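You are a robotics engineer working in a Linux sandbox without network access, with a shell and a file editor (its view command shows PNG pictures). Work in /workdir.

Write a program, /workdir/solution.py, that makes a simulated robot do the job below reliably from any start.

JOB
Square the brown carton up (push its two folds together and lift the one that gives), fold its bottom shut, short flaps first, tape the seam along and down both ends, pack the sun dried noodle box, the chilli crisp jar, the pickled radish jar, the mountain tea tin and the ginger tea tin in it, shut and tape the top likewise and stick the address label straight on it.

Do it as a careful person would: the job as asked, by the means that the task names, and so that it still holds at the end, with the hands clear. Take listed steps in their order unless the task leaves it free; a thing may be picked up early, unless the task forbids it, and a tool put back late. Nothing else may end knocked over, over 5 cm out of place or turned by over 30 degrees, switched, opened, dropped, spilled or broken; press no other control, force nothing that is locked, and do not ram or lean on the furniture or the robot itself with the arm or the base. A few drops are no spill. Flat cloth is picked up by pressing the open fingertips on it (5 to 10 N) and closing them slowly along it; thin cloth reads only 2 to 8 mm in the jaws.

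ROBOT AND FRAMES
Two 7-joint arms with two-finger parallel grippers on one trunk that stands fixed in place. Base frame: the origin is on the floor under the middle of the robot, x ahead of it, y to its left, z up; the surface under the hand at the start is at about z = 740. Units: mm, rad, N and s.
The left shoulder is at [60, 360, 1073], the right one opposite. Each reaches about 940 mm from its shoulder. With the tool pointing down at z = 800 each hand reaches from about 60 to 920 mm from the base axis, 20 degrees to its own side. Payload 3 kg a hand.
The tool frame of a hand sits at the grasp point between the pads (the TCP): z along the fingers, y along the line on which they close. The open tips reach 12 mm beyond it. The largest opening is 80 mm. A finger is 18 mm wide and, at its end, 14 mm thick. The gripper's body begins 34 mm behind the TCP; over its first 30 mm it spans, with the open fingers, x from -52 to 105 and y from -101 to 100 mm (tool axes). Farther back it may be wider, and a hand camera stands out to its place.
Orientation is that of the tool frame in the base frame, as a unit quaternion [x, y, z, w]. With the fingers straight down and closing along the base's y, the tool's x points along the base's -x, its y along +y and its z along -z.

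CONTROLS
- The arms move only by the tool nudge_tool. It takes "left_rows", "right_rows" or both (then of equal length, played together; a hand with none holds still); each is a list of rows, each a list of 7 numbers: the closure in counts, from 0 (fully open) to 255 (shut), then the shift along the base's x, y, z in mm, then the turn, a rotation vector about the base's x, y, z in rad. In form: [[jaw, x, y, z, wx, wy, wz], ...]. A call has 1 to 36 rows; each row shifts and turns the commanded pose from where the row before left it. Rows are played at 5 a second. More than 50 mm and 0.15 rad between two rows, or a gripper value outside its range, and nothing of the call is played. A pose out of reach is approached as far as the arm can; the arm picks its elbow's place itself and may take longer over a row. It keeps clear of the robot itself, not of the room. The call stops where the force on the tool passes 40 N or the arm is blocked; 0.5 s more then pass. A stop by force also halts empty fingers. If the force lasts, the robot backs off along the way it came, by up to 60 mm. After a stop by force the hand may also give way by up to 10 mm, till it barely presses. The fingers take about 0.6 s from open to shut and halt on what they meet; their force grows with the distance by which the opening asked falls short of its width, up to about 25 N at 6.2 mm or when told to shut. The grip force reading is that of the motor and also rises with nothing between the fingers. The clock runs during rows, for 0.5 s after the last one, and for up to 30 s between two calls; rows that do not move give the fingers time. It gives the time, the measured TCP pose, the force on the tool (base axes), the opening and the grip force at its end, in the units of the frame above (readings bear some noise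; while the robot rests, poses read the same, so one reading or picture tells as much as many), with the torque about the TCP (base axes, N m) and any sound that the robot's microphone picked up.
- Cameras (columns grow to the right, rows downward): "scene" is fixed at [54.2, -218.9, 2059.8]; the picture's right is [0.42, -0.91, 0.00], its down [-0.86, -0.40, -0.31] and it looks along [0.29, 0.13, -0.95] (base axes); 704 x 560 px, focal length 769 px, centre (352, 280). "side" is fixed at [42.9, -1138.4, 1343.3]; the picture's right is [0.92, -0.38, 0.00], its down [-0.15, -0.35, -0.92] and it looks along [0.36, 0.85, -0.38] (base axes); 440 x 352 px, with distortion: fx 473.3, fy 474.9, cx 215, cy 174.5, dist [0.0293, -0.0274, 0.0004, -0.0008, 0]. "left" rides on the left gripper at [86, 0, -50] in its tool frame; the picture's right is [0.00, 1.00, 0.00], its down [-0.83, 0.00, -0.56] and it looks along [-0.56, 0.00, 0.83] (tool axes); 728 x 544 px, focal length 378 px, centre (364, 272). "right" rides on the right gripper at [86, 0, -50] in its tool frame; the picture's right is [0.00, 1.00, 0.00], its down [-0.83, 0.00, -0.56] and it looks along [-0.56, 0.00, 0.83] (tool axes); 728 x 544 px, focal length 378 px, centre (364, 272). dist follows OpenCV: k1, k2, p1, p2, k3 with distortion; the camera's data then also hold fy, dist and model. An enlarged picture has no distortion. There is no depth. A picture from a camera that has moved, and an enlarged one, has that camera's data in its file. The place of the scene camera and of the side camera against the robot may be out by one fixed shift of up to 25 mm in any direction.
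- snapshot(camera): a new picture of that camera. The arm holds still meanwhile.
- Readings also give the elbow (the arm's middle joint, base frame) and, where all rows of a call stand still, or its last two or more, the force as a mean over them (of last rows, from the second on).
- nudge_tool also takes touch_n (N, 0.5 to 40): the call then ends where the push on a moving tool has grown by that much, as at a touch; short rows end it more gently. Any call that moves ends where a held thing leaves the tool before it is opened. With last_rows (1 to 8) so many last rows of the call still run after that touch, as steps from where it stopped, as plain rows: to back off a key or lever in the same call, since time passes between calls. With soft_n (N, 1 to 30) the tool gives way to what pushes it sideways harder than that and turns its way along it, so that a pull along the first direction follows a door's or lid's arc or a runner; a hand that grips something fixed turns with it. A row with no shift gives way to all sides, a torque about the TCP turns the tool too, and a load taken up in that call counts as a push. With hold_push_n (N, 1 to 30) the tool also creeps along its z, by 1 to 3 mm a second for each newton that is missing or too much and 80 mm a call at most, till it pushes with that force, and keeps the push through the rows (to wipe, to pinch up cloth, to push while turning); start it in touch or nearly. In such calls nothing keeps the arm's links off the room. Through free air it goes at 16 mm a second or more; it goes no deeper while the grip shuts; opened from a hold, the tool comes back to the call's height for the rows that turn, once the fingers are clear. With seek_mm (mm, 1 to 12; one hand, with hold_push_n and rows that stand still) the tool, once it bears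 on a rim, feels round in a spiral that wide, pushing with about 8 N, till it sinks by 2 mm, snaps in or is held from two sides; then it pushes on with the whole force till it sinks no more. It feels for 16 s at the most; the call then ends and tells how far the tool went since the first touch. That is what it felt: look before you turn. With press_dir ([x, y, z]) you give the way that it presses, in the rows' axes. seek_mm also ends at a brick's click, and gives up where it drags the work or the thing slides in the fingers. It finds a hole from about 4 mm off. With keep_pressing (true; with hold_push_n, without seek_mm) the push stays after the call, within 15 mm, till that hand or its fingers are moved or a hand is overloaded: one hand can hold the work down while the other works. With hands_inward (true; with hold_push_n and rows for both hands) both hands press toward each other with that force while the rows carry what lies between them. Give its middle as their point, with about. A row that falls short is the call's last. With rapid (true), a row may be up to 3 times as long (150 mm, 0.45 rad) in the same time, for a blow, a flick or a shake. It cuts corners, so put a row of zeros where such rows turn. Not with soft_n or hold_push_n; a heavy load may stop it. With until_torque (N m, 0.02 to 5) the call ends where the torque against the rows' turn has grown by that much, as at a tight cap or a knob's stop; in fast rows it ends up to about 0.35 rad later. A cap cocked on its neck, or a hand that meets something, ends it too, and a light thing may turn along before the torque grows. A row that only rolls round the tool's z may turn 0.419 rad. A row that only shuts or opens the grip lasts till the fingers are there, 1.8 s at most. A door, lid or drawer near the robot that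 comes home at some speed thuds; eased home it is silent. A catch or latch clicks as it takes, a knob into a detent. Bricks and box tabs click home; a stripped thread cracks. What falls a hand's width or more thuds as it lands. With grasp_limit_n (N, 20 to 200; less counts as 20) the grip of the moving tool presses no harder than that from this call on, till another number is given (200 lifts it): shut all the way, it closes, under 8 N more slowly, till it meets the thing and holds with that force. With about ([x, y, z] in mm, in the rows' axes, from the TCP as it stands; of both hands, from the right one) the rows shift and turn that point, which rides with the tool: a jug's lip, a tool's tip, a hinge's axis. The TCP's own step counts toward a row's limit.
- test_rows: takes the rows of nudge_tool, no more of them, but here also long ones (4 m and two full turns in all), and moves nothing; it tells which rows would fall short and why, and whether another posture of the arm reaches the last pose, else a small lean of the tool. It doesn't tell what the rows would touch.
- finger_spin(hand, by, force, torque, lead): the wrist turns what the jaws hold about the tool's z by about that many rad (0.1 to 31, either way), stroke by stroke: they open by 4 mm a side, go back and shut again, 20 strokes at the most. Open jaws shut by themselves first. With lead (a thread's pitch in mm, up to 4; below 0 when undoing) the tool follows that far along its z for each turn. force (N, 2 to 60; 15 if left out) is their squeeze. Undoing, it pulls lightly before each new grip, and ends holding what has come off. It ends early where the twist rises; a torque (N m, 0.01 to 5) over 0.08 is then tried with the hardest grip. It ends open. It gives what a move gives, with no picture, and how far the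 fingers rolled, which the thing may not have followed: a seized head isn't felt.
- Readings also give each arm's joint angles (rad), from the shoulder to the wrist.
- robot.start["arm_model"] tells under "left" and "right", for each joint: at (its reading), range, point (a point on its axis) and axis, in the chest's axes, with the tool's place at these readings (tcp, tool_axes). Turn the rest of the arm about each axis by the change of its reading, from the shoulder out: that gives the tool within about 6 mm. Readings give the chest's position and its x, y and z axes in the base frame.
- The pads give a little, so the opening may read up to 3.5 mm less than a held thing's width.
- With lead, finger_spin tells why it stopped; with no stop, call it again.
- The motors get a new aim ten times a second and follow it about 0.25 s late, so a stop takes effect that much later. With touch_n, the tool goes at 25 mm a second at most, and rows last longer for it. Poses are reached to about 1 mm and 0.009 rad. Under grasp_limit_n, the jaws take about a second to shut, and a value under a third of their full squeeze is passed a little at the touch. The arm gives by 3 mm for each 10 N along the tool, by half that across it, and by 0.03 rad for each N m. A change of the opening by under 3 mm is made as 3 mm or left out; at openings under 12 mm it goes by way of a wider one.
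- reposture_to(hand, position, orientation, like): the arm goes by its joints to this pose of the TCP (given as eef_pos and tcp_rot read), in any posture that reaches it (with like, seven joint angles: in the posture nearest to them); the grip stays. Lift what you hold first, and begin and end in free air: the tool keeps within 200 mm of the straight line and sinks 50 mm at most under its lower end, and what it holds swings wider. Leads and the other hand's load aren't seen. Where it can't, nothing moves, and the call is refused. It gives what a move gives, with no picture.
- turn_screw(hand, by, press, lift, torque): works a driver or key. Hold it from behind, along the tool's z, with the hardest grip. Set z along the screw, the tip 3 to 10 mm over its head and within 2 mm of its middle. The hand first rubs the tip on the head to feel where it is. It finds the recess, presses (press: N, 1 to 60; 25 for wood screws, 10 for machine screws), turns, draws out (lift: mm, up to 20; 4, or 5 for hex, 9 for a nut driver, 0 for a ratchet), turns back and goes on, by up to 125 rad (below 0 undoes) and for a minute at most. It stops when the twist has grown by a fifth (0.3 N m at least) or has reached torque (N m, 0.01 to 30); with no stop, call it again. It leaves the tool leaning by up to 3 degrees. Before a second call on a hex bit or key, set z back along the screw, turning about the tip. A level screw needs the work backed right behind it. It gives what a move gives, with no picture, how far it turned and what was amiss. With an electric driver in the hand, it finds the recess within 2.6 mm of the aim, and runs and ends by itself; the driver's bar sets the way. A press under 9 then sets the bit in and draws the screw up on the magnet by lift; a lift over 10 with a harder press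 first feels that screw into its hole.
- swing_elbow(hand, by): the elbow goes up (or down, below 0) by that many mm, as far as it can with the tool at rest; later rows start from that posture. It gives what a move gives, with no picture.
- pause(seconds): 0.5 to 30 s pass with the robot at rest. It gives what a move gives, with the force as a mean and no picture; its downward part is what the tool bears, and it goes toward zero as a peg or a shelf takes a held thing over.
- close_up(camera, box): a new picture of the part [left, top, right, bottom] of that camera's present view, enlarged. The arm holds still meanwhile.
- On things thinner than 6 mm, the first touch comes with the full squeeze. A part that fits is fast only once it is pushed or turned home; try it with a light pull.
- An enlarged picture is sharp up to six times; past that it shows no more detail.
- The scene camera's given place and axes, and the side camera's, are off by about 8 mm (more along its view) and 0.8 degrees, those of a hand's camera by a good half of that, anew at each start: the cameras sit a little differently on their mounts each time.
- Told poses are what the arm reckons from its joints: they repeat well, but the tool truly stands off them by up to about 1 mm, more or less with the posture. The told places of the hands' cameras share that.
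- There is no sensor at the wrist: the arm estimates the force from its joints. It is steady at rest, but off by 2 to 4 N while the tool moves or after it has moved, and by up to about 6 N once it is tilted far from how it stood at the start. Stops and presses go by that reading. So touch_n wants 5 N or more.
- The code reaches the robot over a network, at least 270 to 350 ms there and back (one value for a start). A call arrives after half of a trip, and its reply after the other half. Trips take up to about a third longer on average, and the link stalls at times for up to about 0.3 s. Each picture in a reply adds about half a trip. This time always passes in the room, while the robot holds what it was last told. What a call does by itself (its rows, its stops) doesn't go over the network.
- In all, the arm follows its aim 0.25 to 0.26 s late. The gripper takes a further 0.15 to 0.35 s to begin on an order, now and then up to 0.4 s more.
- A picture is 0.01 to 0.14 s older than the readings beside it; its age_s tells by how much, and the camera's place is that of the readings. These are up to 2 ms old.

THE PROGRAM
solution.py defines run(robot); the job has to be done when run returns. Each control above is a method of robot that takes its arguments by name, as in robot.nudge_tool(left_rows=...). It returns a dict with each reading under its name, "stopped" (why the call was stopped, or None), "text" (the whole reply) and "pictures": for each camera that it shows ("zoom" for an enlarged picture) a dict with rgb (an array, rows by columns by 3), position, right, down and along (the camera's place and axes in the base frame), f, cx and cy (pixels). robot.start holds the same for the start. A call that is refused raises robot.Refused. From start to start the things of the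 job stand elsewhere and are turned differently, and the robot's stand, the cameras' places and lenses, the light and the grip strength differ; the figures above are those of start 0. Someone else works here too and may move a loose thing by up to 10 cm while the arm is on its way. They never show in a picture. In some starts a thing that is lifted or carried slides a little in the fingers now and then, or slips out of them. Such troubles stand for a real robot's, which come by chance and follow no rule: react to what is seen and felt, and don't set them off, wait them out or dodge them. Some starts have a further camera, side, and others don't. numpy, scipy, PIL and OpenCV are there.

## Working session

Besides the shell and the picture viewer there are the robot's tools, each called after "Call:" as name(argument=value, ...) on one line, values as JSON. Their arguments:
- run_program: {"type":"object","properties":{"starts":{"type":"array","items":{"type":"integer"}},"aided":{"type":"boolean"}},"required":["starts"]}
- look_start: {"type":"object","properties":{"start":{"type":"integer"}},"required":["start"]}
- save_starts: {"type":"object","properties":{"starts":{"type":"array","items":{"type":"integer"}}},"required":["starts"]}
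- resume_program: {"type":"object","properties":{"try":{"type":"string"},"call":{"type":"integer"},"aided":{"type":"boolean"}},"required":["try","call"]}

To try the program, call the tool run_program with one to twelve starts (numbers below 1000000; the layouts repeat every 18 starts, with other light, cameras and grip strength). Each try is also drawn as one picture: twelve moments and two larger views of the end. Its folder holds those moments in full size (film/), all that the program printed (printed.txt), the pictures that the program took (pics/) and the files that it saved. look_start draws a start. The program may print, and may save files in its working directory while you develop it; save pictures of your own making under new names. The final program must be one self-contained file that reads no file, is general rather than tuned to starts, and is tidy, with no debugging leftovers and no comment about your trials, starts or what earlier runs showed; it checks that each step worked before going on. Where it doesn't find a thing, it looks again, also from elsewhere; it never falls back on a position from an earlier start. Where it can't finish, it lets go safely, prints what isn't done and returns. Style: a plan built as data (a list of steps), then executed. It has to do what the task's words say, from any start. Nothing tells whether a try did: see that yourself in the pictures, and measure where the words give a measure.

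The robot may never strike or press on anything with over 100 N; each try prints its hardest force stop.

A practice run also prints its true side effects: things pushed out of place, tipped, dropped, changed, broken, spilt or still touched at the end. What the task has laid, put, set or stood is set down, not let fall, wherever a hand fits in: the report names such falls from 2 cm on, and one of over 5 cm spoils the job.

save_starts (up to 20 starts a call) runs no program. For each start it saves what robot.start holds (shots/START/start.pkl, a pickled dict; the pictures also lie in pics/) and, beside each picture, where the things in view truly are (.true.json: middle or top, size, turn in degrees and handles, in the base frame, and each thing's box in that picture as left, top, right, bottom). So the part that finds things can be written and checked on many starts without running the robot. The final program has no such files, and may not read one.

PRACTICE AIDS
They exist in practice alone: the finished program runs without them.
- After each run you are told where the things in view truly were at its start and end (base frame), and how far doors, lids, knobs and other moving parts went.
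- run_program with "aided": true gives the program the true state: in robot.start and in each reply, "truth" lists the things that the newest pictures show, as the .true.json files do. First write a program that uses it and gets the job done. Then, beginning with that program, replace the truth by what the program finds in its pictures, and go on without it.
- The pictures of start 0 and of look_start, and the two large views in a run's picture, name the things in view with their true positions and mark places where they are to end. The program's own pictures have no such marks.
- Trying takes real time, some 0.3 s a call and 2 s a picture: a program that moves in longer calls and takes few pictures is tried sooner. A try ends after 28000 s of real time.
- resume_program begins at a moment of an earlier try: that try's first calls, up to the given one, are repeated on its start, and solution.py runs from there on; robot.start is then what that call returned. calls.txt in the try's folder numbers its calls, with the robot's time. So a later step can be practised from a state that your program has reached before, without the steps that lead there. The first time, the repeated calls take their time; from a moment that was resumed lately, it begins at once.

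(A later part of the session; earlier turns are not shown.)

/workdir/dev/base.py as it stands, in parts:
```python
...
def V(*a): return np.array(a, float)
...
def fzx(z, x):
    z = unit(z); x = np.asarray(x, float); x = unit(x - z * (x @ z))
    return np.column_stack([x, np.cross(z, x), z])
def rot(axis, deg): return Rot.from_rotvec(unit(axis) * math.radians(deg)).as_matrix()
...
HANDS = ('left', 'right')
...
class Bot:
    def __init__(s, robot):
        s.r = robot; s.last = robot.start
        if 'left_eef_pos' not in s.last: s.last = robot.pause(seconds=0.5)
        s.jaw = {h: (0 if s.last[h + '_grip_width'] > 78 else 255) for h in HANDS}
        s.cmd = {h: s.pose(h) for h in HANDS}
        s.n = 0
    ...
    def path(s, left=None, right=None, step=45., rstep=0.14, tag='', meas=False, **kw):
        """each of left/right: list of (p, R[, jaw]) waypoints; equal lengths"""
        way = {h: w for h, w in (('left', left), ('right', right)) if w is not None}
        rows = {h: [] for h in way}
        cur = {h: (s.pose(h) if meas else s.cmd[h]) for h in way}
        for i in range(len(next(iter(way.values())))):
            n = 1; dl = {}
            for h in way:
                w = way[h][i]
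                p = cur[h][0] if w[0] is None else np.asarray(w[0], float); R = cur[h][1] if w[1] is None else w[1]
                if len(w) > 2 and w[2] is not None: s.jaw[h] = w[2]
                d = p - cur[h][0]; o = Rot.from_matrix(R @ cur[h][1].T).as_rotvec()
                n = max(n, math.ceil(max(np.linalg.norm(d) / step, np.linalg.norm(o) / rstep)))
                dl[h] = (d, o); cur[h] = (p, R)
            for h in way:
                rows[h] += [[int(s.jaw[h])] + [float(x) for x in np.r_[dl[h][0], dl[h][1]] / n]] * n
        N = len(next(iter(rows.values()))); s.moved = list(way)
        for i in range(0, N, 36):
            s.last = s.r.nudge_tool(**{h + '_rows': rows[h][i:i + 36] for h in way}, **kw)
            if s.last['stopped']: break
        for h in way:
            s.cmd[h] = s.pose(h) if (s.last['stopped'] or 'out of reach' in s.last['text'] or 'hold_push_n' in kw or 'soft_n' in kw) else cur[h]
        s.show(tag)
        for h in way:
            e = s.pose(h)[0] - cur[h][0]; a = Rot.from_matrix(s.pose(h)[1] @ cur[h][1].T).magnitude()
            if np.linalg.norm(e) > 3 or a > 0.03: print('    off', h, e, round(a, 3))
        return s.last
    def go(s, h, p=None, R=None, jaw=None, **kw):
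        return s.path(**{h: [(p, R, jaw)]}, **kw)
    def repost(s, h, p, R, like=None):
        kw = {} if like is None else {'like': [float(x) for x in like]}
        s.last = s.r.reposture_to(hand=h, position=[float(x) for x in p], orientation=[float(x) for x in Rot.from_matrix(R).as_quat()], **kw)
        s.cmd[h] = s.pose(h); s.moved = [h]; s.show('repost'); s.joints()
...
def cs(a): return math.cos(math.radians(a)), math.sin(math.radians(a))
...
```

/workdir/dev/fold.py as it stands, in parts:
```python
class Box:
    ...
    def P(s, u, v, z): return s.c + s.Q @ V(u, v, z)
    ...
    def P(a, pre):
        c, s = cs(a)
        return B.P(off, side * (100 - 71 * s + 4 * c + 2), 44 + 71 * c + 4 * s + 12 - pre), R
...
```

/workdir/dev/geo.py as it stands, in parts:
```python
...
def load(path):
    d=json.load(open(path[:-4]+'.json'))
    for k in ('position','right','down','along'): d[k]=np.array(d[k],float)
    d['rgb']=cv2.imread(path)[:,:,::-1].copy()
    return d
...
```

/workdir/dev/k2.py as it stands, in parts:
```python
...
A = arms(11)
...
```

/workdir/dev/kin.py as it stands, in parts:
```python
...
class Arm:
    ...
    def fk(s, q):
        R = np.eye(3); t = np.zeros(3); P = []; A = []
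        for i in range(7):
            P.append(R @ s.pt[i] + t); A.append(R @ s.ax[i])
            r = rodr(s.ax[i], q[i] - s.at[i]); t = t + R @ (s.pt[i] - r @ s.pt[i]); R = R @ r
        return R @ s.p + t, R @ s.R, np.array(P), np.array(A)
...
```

View /workdir/pics/m.png

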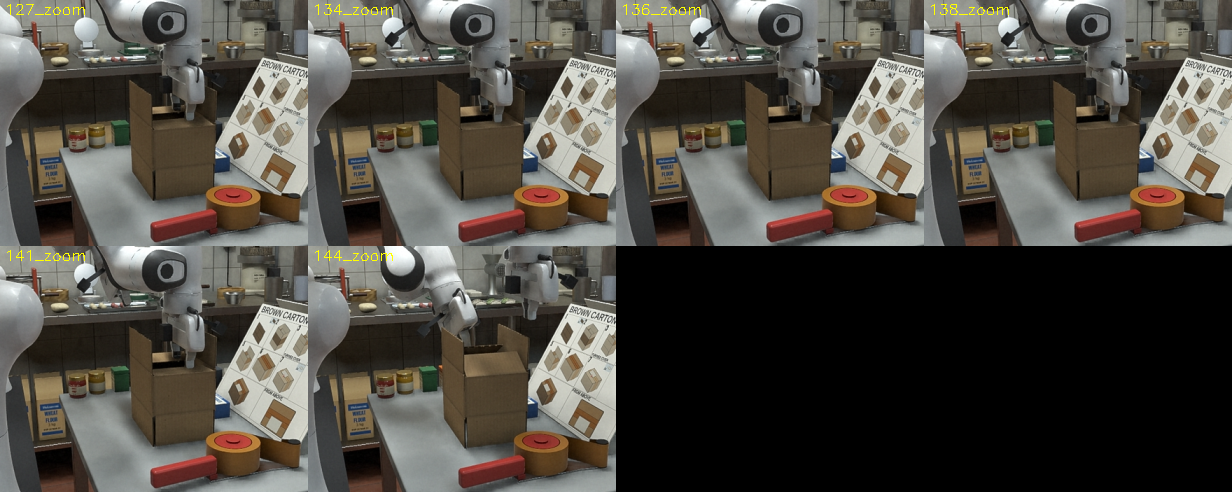

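```bash
cd /workdir; cat dev/base.py > solution.py; cat >> solution.py <<'EOF'
def run(robot):
    import json
    b = Bot(robot); b.show = lambda tag='': None
    g = np.random.default_rng(int(abs(robot.start['left_eef_pos'][0])))
    home = {'left': V(480, 260, 1080), 'right': V(480, -260, 1080)}
    R0 = fzx(-Z, -X)
    def rr(h):
        az = g.uniform(0, 360)
        return rot(V(*cs(az), 0), g.uniform(0, 55)) @ rot(Z, g.uniform(-170, 90)) @ R0
    for i in range(45):
        try:
            Rs = {h: rr(h) for h in HANDS}
            jaw = int(g.choice([0, 255]))
            b.path(**{h: [(home[h] + V(g.uniform(-60, 60), 0, g.uniform(-70, 70)), Rs[h], jaw)] for h in HANDS})
            m = V(g.uniform(400, 560), g.uniform(-100, 100), g.uniform(1000, 1080))
            h1, h2 = HANDS if i % 2 else HANDS[::-1]
            b.go(h1, m)
            if 'other arm' not in b.last['text']: b.go(h2, m + g.uniform(-70, 70, 3) * V(1, 0.2, 1), step=25)
            t = [l for l in b.last['text'].split('\n') if 'out of reach' in l]
            print('D', json.dumps([b.last['left_joint angles'], b.last['right_joint angles'], jaw, t, b.last['left_eef_pos'], b.last['right_eef_pos'], b.last['stopped']]))
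            b.path(**{h: [(b.cmd[h][0] + (home[h] - m) * V(0, 0.8, 0), None)] for h in HANDS})
            if i % 3 == 2:
                for h in HANDS:
                    b.joints = lambda: None
                    b.repost(h, home[h], R0, [0.17, 0, 0.08, 2.2, 0, 1, 0.26])
        except robot.Refused as e: print('refused', e)
EOF
sed -i "s/if np.linalg.norm(e) > 3 or a > 0.03: print/if 0: print/" solution.py; python3 - <<'EOF'
import pickle,numpy as np
st=pickle.load(open('/workdir/shots/11/start.pkl','rb'))
np.set_printoptions(precision=3,suppress=True,linewidth=200)
for h in ('left','right'):
    for k,v in st['arm_model'][h].items(): print(h,k,np.array(v).tolist())
EOF
```

```text
left at [0.00401, -0.28641, 0.08535, 2.31884, 0.02688, 1.10828, 0.07365]
left range [[-2.86234, 2.86234], [-1.72788, 1.72788], [-2.86234, 2.86234], [0.10472, 3.03687], [-2.86234, 2.86234], [-0.57596, 3.12414], [-3.64774, 2.07694]]
left point [[60.0, 360.0, 0.0], [60.0, 360.0, 0.0], [-29.3, 360.4, 303.1], [49.5, 353.0, 326.4], [428.8, 322.7, 228.8], [428.8, 322.7, 228.8], [516.6, 316.2, 121.8]]
left axis [[0.0, 0.0, -1.0], [0.004, 1.0, 0.0], [0.2825, -0.0011, -0.9593], [0.0857, 0.996, 0.0241], [-0.8925, 0.066, 0.4462], [0.0738, 0.9973, 0.0], [-0.0001, 0.0, 1.0]]
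left slides [False, False, False, False, False, False, False]
left tcp [516.6, 316.3, 21.8]
left tool_axes [[-1.0, 0.0003, -0.0001], [0.0003, 1.0, 0.0], [0.0001, 0.0, -1.0]]
right at [0.20909, 0.29112, 0.09303, 1.86157, -0.03211, 0.98978, 0.31556]
right range [[-2.86234, 2.86234], [-1.72788, 1.72788], [-2.86234, 2.86234], [0.10472, 3.03687], [-2.86234, 2.86234], [-0.57596, 3.12414], [-3.64774, 2.07694]]
right point [[60.0, -360.0, 0.0], [60.0, -360.0, 0.0], [148.7, -341.2, 302.7], [224.1, -317.4, 279.1], [573.1, -206.1, 137.5], [573.1, -206.1, 137.5], [656.9, -178.8, 30.6]]
right axis [[0.0, 0.0, 1.0], [-0.2076, 0.9782, 0.0], [0.2807, 0.0596, 0.9579], [-0.2937, 0.9555, 0.0266], [0.795, 0.2596, -0.5483], [-0.3106, 0.9505, -0.0002], [0.0008, 0.0, -1.0]]
right slides [False, False, False, False, False, False, False]
right tcp [657.0, -178.8, -69.4]
right tool_axes [[-1.0, -0.0002, -0.0008], [-0.0002, 1.0, 0.0], [0.0008, 0.0, -1.0]]
```

Call:
run_program(starts=[11,3])

```text
start 11: the program ran to its end; ended at 626 s after 204 calls; force stops 15, the hardest at 61 N; side effects: none; picture: runs/038_start11/film.png
truly, at the start (base frame, mm): brown carton middle [378.0, -52.0, 742.0], turned -90.0 degrees; sun dried noodle box middle [630.0, -45.0, 760.0], turned -90.0 degrees; brown carton inside top [336.0, -52.0, 813.0], turned -90.0 degrees; chilli crisp jar middle [311.0, 208.0, 772.0], turned -33.0 degrees; pickled radish jar middle [332.0, 110.0, 772.0], turned 99.0 degrees; mountain tea tin middle [460.0, 184.0, 774.0], turned -88.0 degrees; ginger tea tin middle [518.0, 116.0, 774.0], turned -79.0 degrees; address label middle [625.0, 143.0, 815.0], turned -86.0 degrees; carton leaflet middle [774.0, -150.0, 873.0], turned -90.0 degrees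; brown carton back top flap middle [462.0, -192.0, 751.0], turned to 0.0 degrees (shut 90.0, open 0.0); red tape gun middle [500.0, -369.0, 769.0], turned 7.0 degrees; brown carton right top flap middle [458.0, -222.0, 744.0], turned to -0.0 degrees (shut 90.0, open 0.0); brown carton front top flap middle [461.0, -52.0, 742.0], turned to 0.0 degrees (shut 90.0, open 0.0); brown carton left top flap middle [457.0, -22.0, 748.0], turned to 0.0 degrees (shut 90.0, open 0.0); brown carton back wall middle [378.0, -192.0, 751.0], turned to 178.0 degrees (shut 90.0, open 0.0); brown carton right wall middle [378.0, -222.0, 744.0], turned to 2.0 degrees (shut 90.0, open 0.0)
truly, at the end (base frame, mm): brown carton middle [378.0, -52.0, 742.0], turned -90.0 degrees; sun dried noodle box middle [630.0, -45.0, 760.0], turned -90.0 degrees; brown carton inside top [336.0, -52.0, 813.0], turned -90.0 degrees; chilli crisp jar middle [311.0, 208.0, 772.0], turned -33.0 degrees; pickled radish jar middle [332.0, 110.0, 772.0], turned 99.0 degrees; mountain tea tin middle [460.0, 184.0, 774.0], turned -88.0 degrees; ginger tea tin middle [518.0, 116.0, 774.0], turned -79.0 degrees; address label middle [625.0, 143.0, 815.0], turned -86.0 degrees; red tape gun middle [500.0, -369.0, 769.0], turned 7.0 degrees; brown carton back top flap middle [462.0, -192.0, 751.0], turned to 0.0 degrees (shut 90.0, open 0.0); brown carton right top flap middle [458.0, -222.0, 744.0], turned to -0.0 degrees (shut 90.0, open 0.0); brown carton back wall middle [378.0, -192.0, 751.0], turned to 178.0 degrees (shut 90.0, open 0.0); brown carton right wall middle [378.0, -222.0, 744.0], turned to 2.0 degrees (shut 90.0, open 0.0); label feeder middle [658.0, 145.0, 777.0], turned -86.0 degrees;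 brown carton right bottom flap middle [298.0, -222.0, 744.0], turned to -0.0 degrees (shut 90.0, open 0.0); brown carton back bottom flap middle [294.0, -192.0, 751.0], turned to 0.0 degrees (shut 90.0, open 0.0)
truly, parts that move: brown carton back top flap turns from 90 (shut) to 0 (open) degrees: 0 at the start, 0 to 0 on the way, 0 at the end; brown carton right top flap turns from 90 (shut) to 0 (open) degrees: -0 at the start, -0 to -0 on the way, -0 at the end; brown carton front top flap turns from 90 (shut) to 0 (open) degrees: 0 at the start, 0 to 0 on the way, 0 at the end; brown carton left top flap turns from 90 (shut) to 0 (open) degrees: 0 at the start, 0 to 0 on the way, 0 at the end; brown carton back wall turns from 90 (shut) to 0 (open) degrees: 178 at the start, 178 to 178 on the way, 178 at the end; brown carton right wall turns from 90 (shut) to 0 (open) degrees: 2 at the start, 2 to 2 on the way, 2 at the end; brown carton left wall turns from 90 (shut) to 0 (open) degrees: 2 at the start, 2 to 2 on the way, 2 at the end; brown carton right bottom flap turns from 90 (shut) to 0 (open) degrees: -0 at the start, -0 to -0 on the way, -0 at the end
"], [489.9, 148.3, 1098.3], [518.6, 58.6, 1023.5], "stopped in row 8 (right hand): the force on the tool passed its limit at 55 N (the readings are from after the stop) (hand on the other arm); the commanded pose is now the measured one"]
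D [[0.627, 0.061, 0.016, 2.094, 0.099, 1.105, -0.955], [-0.857, -0.813, 1.1, 2.632, 1.578, 1.25, 2.066], 0, ["right hand out of reach, approached as far as the arm can: row 5 (row 5: joint 7 at its end (1 is at the shoulder); short by 3.0 mm and 0.0 rad)"], [476.5, 31.0, 1024.4], [466.5, -147.1, 1026.5], null]
D [[0.264, -0.243, 0.236, 2.279, 0.014, 1.028, 0.867], [-1.183, -0.115, 1.669, 2.187, 1.054, 0.805, -0.513], 255, [], [489.1, 127.2, 1097.5], [544.4, -17.6, 1064.1], "stopped in row 7 (left hand): the force on the tool passed its limit at 60 N (the readings are from after the stop) (hand on the other arm); the commanded pose is now the measured one"]
D [[0.522, 0.494, 0.208, 1.532, -0.325, 1.955, -0.579], [-0.756, -0.194, 0.984, 2.358, 1.274, 1.286, -1.274], 0, ["right hand out of reach, approached as far as the arm can: row 9 (row 9: the arm would meet the other arm; short by 24.0 mm and 0.0 rad)"], [495.1, 77.9, 1021.9], [489.4, -93.1, 1062.7], null]
D [[1.403, -0.236, -0.625, 2.342, -0.426, 0.967, -0.475], [0.072, -0.379, 0.618, 2.653, -0.445, 0.471, 0.791], 0, ["left hand out of reach, approached as far as the arm can: row 10 (row 10: the arm would meet the other arm; short by 12.0 mm and 0.0 rad)"], [435.8, 47.5, 1055.1], [439.8, -90.1, 1028.1], "stopped in row 11 (right hand): the force on the tool passed its limit at 42 N (the readings are from after the stop) (hand on the other arm); the commanded pose is now the measured one"]
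D [[0.942, 0.112, -0.442, 2.131, 0.454, 0.819, 1.243], [2.325, -0.449, -1.707, 2.115, -0.48, 0.667, 1.951], 0, ["right hand out of reach, approached as far as the arm can: row 12 (row 12: the arm would meet the other arm; short by 11.0 mm and 0.0 rad)"], [550.2, 48.6, 1016.0], [576.5, -28.8, 1052.9], "stopped in row 13 (left hand): the force on the tool passed its limit at 58 N (the readings are from after the stop) (hand on the other arm); the commanded pose is now the measured one"]
D [[2.271, -1.318, -1.14, 1.95, -1.173, 1.92, -0.635], [-1.368, -0.855, 1.632, 1.656, 0.805, 1.506, 2.066], 0, ["left hand out of reach, approached as far as the arm can: row 7 (row 7: the arm would meet the other arm; short by 23.0 mm and 0.0 rad)"], [541.4, 164.3, 1114.1], [542.9, 27.3, 1081.2], null]

start 3: the program ran to its end; ended at 590 s after 203 calls; force stops 14, the hardest at 61 N; side effects: none; picture: runs/038_start3/film.png
truly, at the start (base frame, mm): brown carton middle [495.0, -97.0, 742.0], turned -66.0 degrees; sun dried noodle box middle [680.0, -68.0, 760.0], turned -90.0 degrees; brown carton inside top [457.0, -114.0, 813.0], turned -66.0 degrees; chilli crisp jar middle [430.0, 178.0, 772.0], turned 123.0 degrees; pickled radish jar middle [360.0, -23.0, 772.0], turned -60.0 degrees; mountain tea tin middle [528.0, 86.0, 774.0], turned -168.0 degrees; ginger tea tin middle [404.0, 58.0, 774.0], turned 87.0 degrees; address label middle [638.0, 90.0, 815.0], turned -87.0 degrees; label feeder middle [671.0, 92.0, 777.0], turned -87.0 degrees; brown carton back wall middle [552.0, -225.0, 751.0], turned to 178.0 degrees (shut 90.0, open 0.0); red tape gun middle [526.0, -414.0, 769.0], turned -2.0 degrees; brown carton back bottom flap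 middle [476.0, -259.0, 751.0], turned to 0.0 degrees (shut 90.0, open 0.0); brown carton right bottom flap middle [491.0, -285.0, 744.0], turned to -0.0 degrees (shut 90.0, open 0.0); brown carton back top flap middle [629.0, -190.0, 751.0], turned to 0.0 degrees (shut 90.0, open 0.0); carton leaflet middle [824.0, -200.0, 873.0], turned -90.0 degrees; brown carton front bottom flap middle [419.0, -131.0, 742.0], turned to 0.0 degrees (shut 90.0, open 0.0)
truly, at the end (base frame, mm): brown carton middle [495.0, -97.0, 742.0], turned -66.0 degrees; sun dried noodle box middle [680.0, -68.0, 760.0], turned -90.0 degrees; brown carton inside top [457.0, -114.0, 813.0], turned -66.0 degrees; chilli crisp jar middle [430.0, 178.0, 772.0], turned 123.0 degrees; pickled radish jar middle [360.0, -23.0, 772.0], turned -60.0 degrees; mountain tea tin middle [528.0, 86.0, 774.0], turned -168.0 degrees; ginger tea tin middle [404.0, 58.0, 774.0], turned 87.0 degrees; address label middle [638.0, 90.0, 815.0], turned -87.0 degrees; brown carton back bottom flap middle [476.0, -259.0, 751.0], turned to 0.0 degrees (shut 90.0, open 0.0); brown carton right bottom flap middle [491.0, -285.0, 744.0], turned to -0.0 degrees (shut 90.0, open 0.0); brown carton back wall middle [552.0, -225.0, 751.0], turned to 178.0 degrees (shut 90.0, open 0.0); red tape gun middle [526.0, -414.0, 769.0], turned -2.0 degrees; brown carton front bottom flap middle [419.0, -131.0, 742.0], turned to 0.0 degrees (shut 90.0, open 0.0); brown carton back top flap middle [629.0, -190.0, 751.0], turned to 0.0 degrees (shut 90.0, open 0.0); brown carton left bottom flap middle [410.0, -102.0, 748.0], turned to 0.0 degrees (shut 90.0, open 0.0); brown carton left wall middle [483.0, -69.0, 748.0], turned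 to 2.0 degrees (shut 90.0, open 0.0)
truly, parts that move: brown carton back wall turns from 90 (shut) to 0 (open) degrees: 178 at the start, 178 to 178 on the way, 178 at the end; brown carton back bottom flap turns from 90 (shut) to 0 (open) degrees: 0 at the start, 0 to 0 on the way, 0 at the end; brown carton right bottom flap turns from 90 (shut) to 0 (open) degrees: -0 at the start, -0 to -0 on the way, -0 at the end; brown carton back top flap turns from 90 (shut) to 0 (open) degrees: 0 at the start, 0 to 0 on the way, 0 at the end; brown carton front bottom flap turns from 90 (shut) to 0 (open) degrees: 0 at the start, 0 to 0 on the way, 0 at the end; brown carton left wall turns from 90 (shut) to 0 (open) degrees: 2 at the start, 2 to 2 on the way, 2 at the end; brown carton left top flap turns from 90 (shut) to 0 (open) degrees: 0 at the start, 0 to 0 on the way, 0 at the end; brown carton front top flap turns from 90 (shut) to 0 (open) degrees: 0 at the start, 0 to 0 on the way, 0 at the end
proached as far as the arm can: row 8 (row 8: the arm would meet the other arm; short by 11.0 mm and 0.0 rad)"], [502.9, -80.2, 1037.8], [514.7, -259.9, 1136.9], null]
D [[-0.808, -0.757, 1.531, 2.372, 0.412, 0.421, 1.745], [0.284, -0.222, 0.29, 2.485, 1.639, 0.379, 1.429], 0, ["left hand out of reach, approached as far as the arm can: row 11 (row 11: the arm would meet the other arm; short by 4.0 mm and 0.0 rad)"], [508.5, 15.1, 1038.9], [511.2, -79.0, 1069.3], null]
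D [[0.339, 0.141, 0.557, 2.112, -0.07, 0.867, 1.616], [0.349, -0.328, 0.056, 2.354, -0.222, 1.276, 1.484], 0, ["right hand out of reach, approached as far as the arm can: row 2 (row 2: the arm would meet the other arm; short by 11.0 mm and 0.0 rad)"], [420.3, -82.3, 1002.7], [455.2, -232.7, 1089.9], null]
D [[0.012, 0.129, 0.71, 1.881, -0.379, 1.339, 1.941], [1.511, 0.175, -1.211, 2.133, 1.211, 1.183, -0.627], 0, ["left hand out of reach, approached as far as the arm can: row 10 (row 10: the arm would meet the other arm; short by 11.0 mm and 0.0 rad)"], [522.1, 47.1, 1089.6], [548.5, -49.9, 1063.0], null]
D [[0.276, -0.291, 0.342, 2.466, 0.365, 0.703, 0.634], [1.995, -0.522, -1.138, 2.182, -0.3, 1.26, -2.459], 255, ["right hand out of reach, approached as far as the arm can: row 10 (row 10: the arm would meet the other arm; short by 4.0 mm and 0.0 rad)"], [452.7, 61.2, 1065.4], [404.5, -30.7, 1101.4], null]
D [[1.026, -0.311, -0.368, 2.501, 0.003, 0.803, 1.449], [0.487, -0.108, 0.204, 2.356, 0.112, 0.857, 0.014], 255, ["left hand out of reach, approached as far as the arm can: row 10 (row 10: the arm would meet the other arm; short by 23.0 mm and 0.0 rad)"], [416.8, 69.9, 1043.0], [435.0, -36.7, 1015.4], null]
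D [[2.089, -0.66, -1.517, 2.306, -0.415, 0.517, -0.466], [0.518, -0.016, 0.194, 2.059, -0.044, 1.148, -0.351], 0, ["right hand out of reach, approached as far as the arm can: row 12 (row 12: the arm would meet the other arm; short by 21.0 mm and 0.0 rad)"], [535.0, 38.2, 1047.8], [469.4, -15.4, 1077.3], "stopped in row 12 (left hand): the force on the tool passed its limit at 44 N (the readings are from after the stop) (hand on the other arm); the commanded pose is now the measured one"]
D [[1.415, -1.087, -1.182, 2.499, -0.457, 0.956, -0.866], [0.41, 0.698, 0.67, 1.33, -0.705, 1.688, 1.974], 0, ["left hand out of reach, approached as far as the arm can: row 3 (row 3: the arm would meet the other arm; short by 25.0 mm and 0.0 rad)"], [482.1, 233.6, 1093.1], [529.9, 87.4, 1010.1], null]
```

```bash
cd /workdir; cat > dev/col.py <<'EOF'
import sys; sys.path.insert(0,'/workdir/dev')
from k2 import *
def line(a,b,r,n,name): return [(a+(b-a)*t,r,name) for t in np.linspace(0,1,n)]
HAND=[]
for z,r,w in ((-54,21,80),(-78,25,76)):
    HAND+=line(V(0,-w,z),V(0,w,z),r,9,'body')
HAND+=line(V(-38,0,-55),V(-38,0,-68),17,2,'block')+line(V(96,0,-55),V(104,0,-63),19,2,'cam')+line(V(40,0,-75),V(80,0,-66),9,4,'rod')
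def spheres(h,q,jaw=0,side=1,prot=45):
    a=A[h]; p,R,P,Ax=a.fk(q); z=R[:,2]; W=P[4]; a6=Ax[5]*side; E=P[3]
    f=Ax[4]*np.sign(Ax[4]@(W-E)); E1=W-f*384
    out=line(P[0],P[2],62,5,'upper')+line(E-Ax[3]*45,E+Ax[3]*45,60,3,'elbow')+line(E1+f*30,E1+f*150,57,3,'fore')
    out+=line(E1+f*190+a6*45,E1+f*320+a6*82,40,4,'plate')+line(W-a6*5,W+a6*82,48,3,'wrist')
    J=p-z*207
    out+=line(W,J,46,3,'l6')+line(J-z*12,J+z*70,45,3,'l7')
    out+=[(J+z*82+R@V(*cs(prot),0)*58,28,'prot')]
    out+=[(p+R@c,r,n) for c,r,n in HAND]
    w=(255-jaw)/255*40+7
    for s in (-1,1): out+=line(p+R@V(0,s*w,4),p+R@V(0,s*(w+6),-26),10,3,'finger')
    return np.array([o[0] for o in out]),np.array([o[1] for o in out]),[o[2] for o in out]
def gap(ql,qr,jl=0,jr=0,skip=(),**kw):
    a,ra,na=spheres('left',ql,jl,**kw); b,rb,nb=spheres('right',qr,jr,**kw)
    D=np.linalg.norm(a[:,None]-b[None],axis=2)-ra[:,None]-rb[None]
    for i,n in enumerate(na):
        if n in skip: D[i]=999
    for i,n in enumerate(nb):
        if n in skip: D[:,i]=999
    i,j=np.unravel_index(D.argmin(),D.shape); return D[i,j],na[i],nb[j]
if __name__=='__main__':
    import json
    D=[json.loads(l[2:]) for s in (11,3) for l in open(f'/workdir/runs/038_start{s}/printed.txt') if l.startswith('D ')]
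    for side in (1,-1):
      for prot in (0,45,90,135,180,225,270,315):
        g=[gap(V(*d[0]),V(*d[1]),d[2],d[2],side=side,prot=prot,skip=('cam','rod'))[0] for d in D if d[3] and 'other arm' in d[3][0] and not d[6]]
        print(side,prot,len(g),np.mean(g).round(1),np.std(g).round(1))
    for d in D:
        if d[6] or (d[3] and 'other arm' in d[3][0]):
            a=gap(V(*d[0]),V(*d[1]),d[2],d[2],prot=0); b=gap(V(*d[0]),V(*d[1]),d[2],d[2],prot=0,skip=('cam','rod'))
            print('STOP' if d[6] else 'blk ','%.0f %s %s'%a,' | %.0f %s %s'%b)
EOF
python3 dev/col.py
```

```text
1 0 53 11.4 20.7
1 45 53 14.7 21.4
1 90 53 18.2 22.5
1 135 53 15.2 24.4
1 180 53 14.0 21.7
1 225 53 15.4 20.4
1 270 53 17.3 21.9
1 315 53 12.6 23.5
-1 0 53 19.4 27.2
-1 45 53 23.6 27.9
-1 90 53 27.4 28.9
-1 135 53 23.8 31.4
-1 180 53 23.8 30.7
-1 225 53 26.7 29.3
-1 270 53 27.3 29.1
-1 315 53 21.1 30.0
blk  46 l6 l7  | 46 l6 l7
blk  14 body wrist  | 14 body wrist
STOP 5 body block  | 5 body block
blk  7 l7 l6  | 7 l7 l6
blk  -10 body cam  | 5 body prot
STOP 3 body body  | 3 body body
blk  3 body body  | 3 body body
blk  19 l7 wrist  | 19 l7 wrist
blk  22 body body  | 22 body body
blk  5 l7 prot  | 5 l7 prot
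blk  1 cam l7  | 21 prot l6
blk  17 l7 prot  | 17 l7 prot
STOP -5 body body  | -5 body body
blk  3 l6 wrist  | 3 l6 wrist
STOP -4 cam cam  | 6 body finger
blk  28 body wrist  | 28 body wrist
blk  5 l6 wrist  | 5 l6 wrist
STOP -14 cam cam  | 51 prot prot
STOP 5 block body  | 5 block body
STOP -0 body body  | -0 body body
blk  20 l7 plate  | 20 l7 plate
blk  -8 body prot  | -8 body prot
blk  25 body l7  | 25 body l7
blk  12 body body  | 12 body body
blk  3 body finger  | 3 body finger
blk  3 l7 wrist  | 3 l7 wrist
STOP -5 cam rod  | -2 body body
blk  -6 cam body  | 3 finger block
blk  6 body cam  | 14 body prot
STOP -22 cam cam  | 27 body body
STOP 11 body body  | 11 body body
STOP -11 body cam  | 37 body prot
blk  28 l7 wrist  | 28 l7 wrist
blk  19 l7 l7  | 19 l7 l7
STOP 2 block body  | 2 block body
STOP 4 body body  | 4 body body
blk  33 l6 block  | 33 l6 block
STOP 9 body body  | 9 body body
STOP -24 prot cam  | 6 body finger
blk  -4 body cam  | 7 block prot
blk  10 body plate  | 10 body plate
STOP -7 cam cam  | -0 body body
STOP 9 body finger  | 9 body finger
STOP 9 body body  | 9 body body
blk  -34 cam prot  | 3 prot l6
blk  32 l7 body  | 32 l7 body
blk  45 block body  | 45 block body
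blk  -12 body prot  | -12 body prot
blk  78 l7 l7  | 78 l7 l7
STOP 11 block cam  | 12 body body
blk  -19 body cam  | 11 block prot
blk  -11 body cam  | 23 l7 wrist
blk  3 l6 wrist  | 3 l6 wrist
STOP 2 block finger  | 2 block finger
STOP -5 body cam  | 45 body prot
blk  -60 plate fore  | -60 plate fore
blk  -17 prot body  | -17 prot body
blk  -10 prot l7  | -10 prot l7
STOP 3 finger body  | 3 finger body
STOP -7 body cam  | 39 block body
blk  12 l7 wrist  | 12 l7 wrist
STOP 10 body body  | 10 body body
STOP 7 body body  | 7 body body
blk  -1 block finger  | -1 block finger
STOP -2 body body  | -2 body body
blk  12 body l6  | 12 body l6
blk  -5 cam wrist  | 46 prot wrist
blk  4 body l6  | 4 body l6
blk  -6 cam l7  | 24 prot wrist
blk  1 block body  | 1 block body
blk  6 block body  | 6 block body
STOP -12 cam body  | 24 prot l7
STOP -9 cam finger  | -1 prot block
blk  -1 finger body  | -1 finger body
blk  51 body body  | 51 body body
blk  -32 prot body  | -32 prot body
blk  -13 prot cam  | 7 l6 prot
blk  7 body body  | 7 body body
blk  -7 prot body  | -7 prot body
blk  2 rod body  | 12 body block
STOP 3 body block  | 3 body block
blk  4 block l6  | 4 block l6
```

```bash
cd /workdir; ls; ls dev runs | head -80; cat dev/base.py; cat dev/fold.py
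```

```text
dev
pics
runs
shots
solution.py
start0
dev:
base.py
col.py
fold.py
geo.py
k2.py
kin.py
lay.py
mont.py
show.sh
sq.py
tip.py

runs:
002_start0
003_start0
004_start11
005_start11
006_start11
007_start11
008_start11
009_start11
010_start11
011_start11
012_start11
013_start11
014_start11
015_start11
016_start11
017_start11
018_start11
019_start11
020_start11
021_start11
022_start11
023_start11
024_start11
025_start11
026_start11
027_start11
028_start11
029_start11
030_start11
031_start11
032_start11
033_start11
034_start11
035_start11
036_start11
037_start11
038_start11
038_start3
import numpy as np, math, time
from scipy.spatial.transform import Rotation as Rot
np.set_printoptions(precision=1, suppress=True, linewidth=200)

def V(*a): return np.array(a, float)
def unit(v): 
    v = np.asarray(v, float); return v / np.linalg.norm(v)
def frame(z, y):
    z = unit(z); y = np.asarray(y, float); y = unit(y - z * (y @ z))
    return np.column_stack([np.cross(y, z), y, z])
def fzx(z, x):
    z = unit(z); x = np.asarray(x, float); x = unit(x - z * (x @ z))
    return np.column_stack([x, np.cross(z, x), z])
def rot(axis, deg): return Rot.from_rotvec(unit(axis) * math.radians(deg)).as_matrix()
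X, Y, Z = np.eye(3)
HANDS = ('left', 'right')
CAMP = V(86, 0, -50); CAMZ = V(-0.5624, 0, 0.8269)
def look_pose(target, direction, dist, y):
    Rc = frame(direction, y)
    Rt = frame(CAMZ, [0, 1, 0])
    R = Rc @ Rt.T
    c = np.asarray(target, float) - unit(direction) * dist
    return c - R @ CAMP, R
def proj(pic, P):
    d = np.asarray(P, float) - pic['position']
    z = d @ np.asarray(pic['along'])
    return np.stack([pic['cx'] + pic['f'] * (d @ np.asarray(pic['right'])) / z, pic['cy'] + pic['f'] * (d @ np.asarray(pic['down'])) / z], -1)

class Bot:
    def __init__(s, robot):
        s.r = robot; s.last = robot.start
        if 'left_eef_pos' not in s.last: s.last = robot.pause(seconds=0.5)
        s.jaw = {h: (0 if s.last[h + '_grip_width'] > 78 else 255) for h in HANDS}
        s.cmd = {h: s.pose(h) for h in HANDS}
        s.n = 0
    def pose(s, h):
        return np.array(s.last[h + '_eef_pos'], float), Rot.from_quat(s.last[h + '_tcp_rot']).as_matrix()
    def show(s, tag=''):
        r = s.last
        print(tag, 't', r['t'], '|', ' | '.join('%s %s F%s w%s' % (h[0], np.array(r[h + '_eef_pos']), np.array(r[h + '_force']), r[h + '_grip_width']) for h in s.moved), r['stopped'] or '')
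        known = ('t:', 'left_', 'right_', 'chest', 'left joints', 'right joints')
        for l in r['text'].split('\n'):
            if l and not l.startswith(known + ('stops so far', 'hardest press')) and l != r['stopped']: print('    >>', l)
    def path(s, left=None, right=None, step=45., rstep=0.14, tag='', meas=False, **kw):
        """each of left/right: list of (p, R[, jaw]) waypoints; equal lengths"""
        way = {h: w for h, w in (('left', left), ('right', right)) if w is not None}
        rows = {h: [] for h in way}
        cur = {h: (s.pose(h) if meas else s.cmd[h]) for h in way}
        for i in range(len(next(iter(way.values())))):
            n = 1; dl = {}
            for h in way:
                w = way[h][i]
                p = cur[h][0] if w[0] is None else np.asarray(w[0], float); R = cur[h][1] if w[1] is None else w[1]
                if len(w) > 2 and w[2] is not None: s.jaw[h] = w[2]
                d = p - cur[h][0]; o = Rot.from_matrix(R @ cur[h][1].T).as_rotvec()
                n = max(n, math.ceil(max(np.linalg.norm(d) / step, np.linalg.norm(o) / rstep)))
                dl[h] = (d, o); cur[h] = (p, R)
            for h in way:
                rows[h] += [[int(s.jaw[h])] + [float(x) for x in np.r_[dl[h][0], dl[h][1]] / n]] * n
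        N = len(next(iter(rows.values()))); s.moved = list(way)
        for i in range(0, N, 36):
            s.last = s.r.nudge_tool(**{h + '_rows': rows[h][i:i + 36] for h in way}, **kw)
            if s.last['stopped']: break
        for h in way:
            s.cmd[h] = s.pose(h) if (s.last['stopped'] or 'out of reach' in s.last['text'] or 'hold_push_n' in kw or 'soft_n' in kw) else cur[h]
        s.show(tag)
        for h in way:
            e = s.pose(h)[0] - cur[h][0]; a = Rot.from_matrix(s.pose(h)[1] @ cur[h][1].T).magnitude()
            if np.linalg.norm(e) > 3 or a > 0.03: print('    off', h, e, round(a, 3))
        return s.last
    def go(s, h, p=None, R=None, jaw=None, **kw):
        return s.path(**{h: [(p, R, jaw)]}, **kw)
    def repost(s, h, p, R, like=None):
        kw = {} if like is None else {'like': [float(x) for x in like]}
        s.last = s.r.reposture_to(hand=h, position=[float(x) for x in p], orientation=[float(x) for x in Rot.from_matrix(R).as_quat()], **kw)
        s.cmd[h] = s.pose(h); s.moved = [h]; s.show('repost'); s.joints()
    def joints(s):
        print('    q', *[(h[0], s.last[h + '_joint angles']) for h in HANDS])
    def by(s, h, d, **kw):
        return s.go(h, s.cmd[h][0] + V(*d), **kw)
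    def snap(s, cam='side', names=('carton',), box=None):
        r = s.r.close_up(camera=cam, box=box) if box else s.r.snapshot(camera=cam)
        s.T = {t['name']: t for t in r.get('truth', [])}
        out = []
        for n, t in sorted(s.T.items()):
            if any(k in n for k in names) and 'leaflet' not in n:
                n = n.replace('brown carton', 'C').replace(' flap', '')
                out.append('%s %s' % (n, t['now']) if 'now' in t else '%s %s y%s t%s' % (n, t.get('centre', t.get('top')), t.get('yaw'), t.get('tilt')))
        print('   SNAP', '; '.join(out))
        return next(iter(r['pictures'].values()))

def cs(a): return math.cos(math.radians(a)), math.sin(math.radians(a))
def at(point, R, local): return np.asarray(point, float) - R @ np.asarray(local, float), R
class Box:
    """carton frame from the truth: u across the seam, v along it"""
    def __init__(s, b, which):
        s.b = b; s.which = which; s.look()
    def look(s, box=[60, 60, 330, 300], cam='side'):
        b = s.b
        b.snap(cam, ('left wall', s.which), box=box)
        T = b.T; k = 'brown carton back wall'
        if 'brown carton' in T and k in T:
            f, k = V(*T['brown carton']['centre']), V(*T[k]['centre'])
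            s.c = (f + k) / 2; a = (T['brown carton']['yaw'] + 45) % 180 - 45 - 90
            s.Q = rot(Z, a); print('      box', s.c, 'yaw', a, 'tilt', T['brown carton']['tilt'])
    def P(s, u, v, z): return s.c + s.Q @ V(u, v, z)
def short_flap(b, B, side, amax=108, pre=3, off=28, h='right'):
    R = B.Q @ fzx(-Z, X)
    def P(a, pre):
        c, s = cs(a)
        return B.P(off, side * (100 - 71 * s + 4 * c + 2), 44 + 71 * c + 4 * s + 12 - pre), R
    b.path(**{h: [P(0, -40) + (255,), P(0, -4)]})
    b.path(**{h: [P(0, pre)]}, step=3)
    b.path(**{h: [P(a, pre) for a in np.linspace(0, amax, 19)[1:]]}, step=8); B.b.snap('side', (B.which,), box=[60, 60, 330, 300])
    b.path(**{h: [P(a, 0) for a in np.linspace(amax, 45, 6)[1:]] + [(P(45, -70))]}, step=20)
def long_flap(b, B, side, R, k, v=0, a0=0, amax=90, pre=3, h='right', look=()):
    def P(a, pre):
        c, s = cs(a)
        return at(B.P(side * (70 - 71 * s + 4 * c - 2 + 6 * s), v, 48 + 71 * c + 4 * s - pre), R, k)
    b.path(**{h: [P(a0, -40) + (255,), P(a0, -4)]})
    b.path(**{h: [P(a0, pre)]}, step=3)
    for a1 in list(look) + [amax]:
        b.path(**{h: [P(a, pre * min(1, (95 - a) / 20)) for a in np.linspace(a0, a1, 2 + int((a1 - a0) / 6))[1:]]}, step=8, tag=str(a1)); a0 = a1
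        b.snap('side', (B.which, 'left wall'), box=[60, 60, 330, 300]); print('      ', b.T['brown carton']['centre'])
    return P
```

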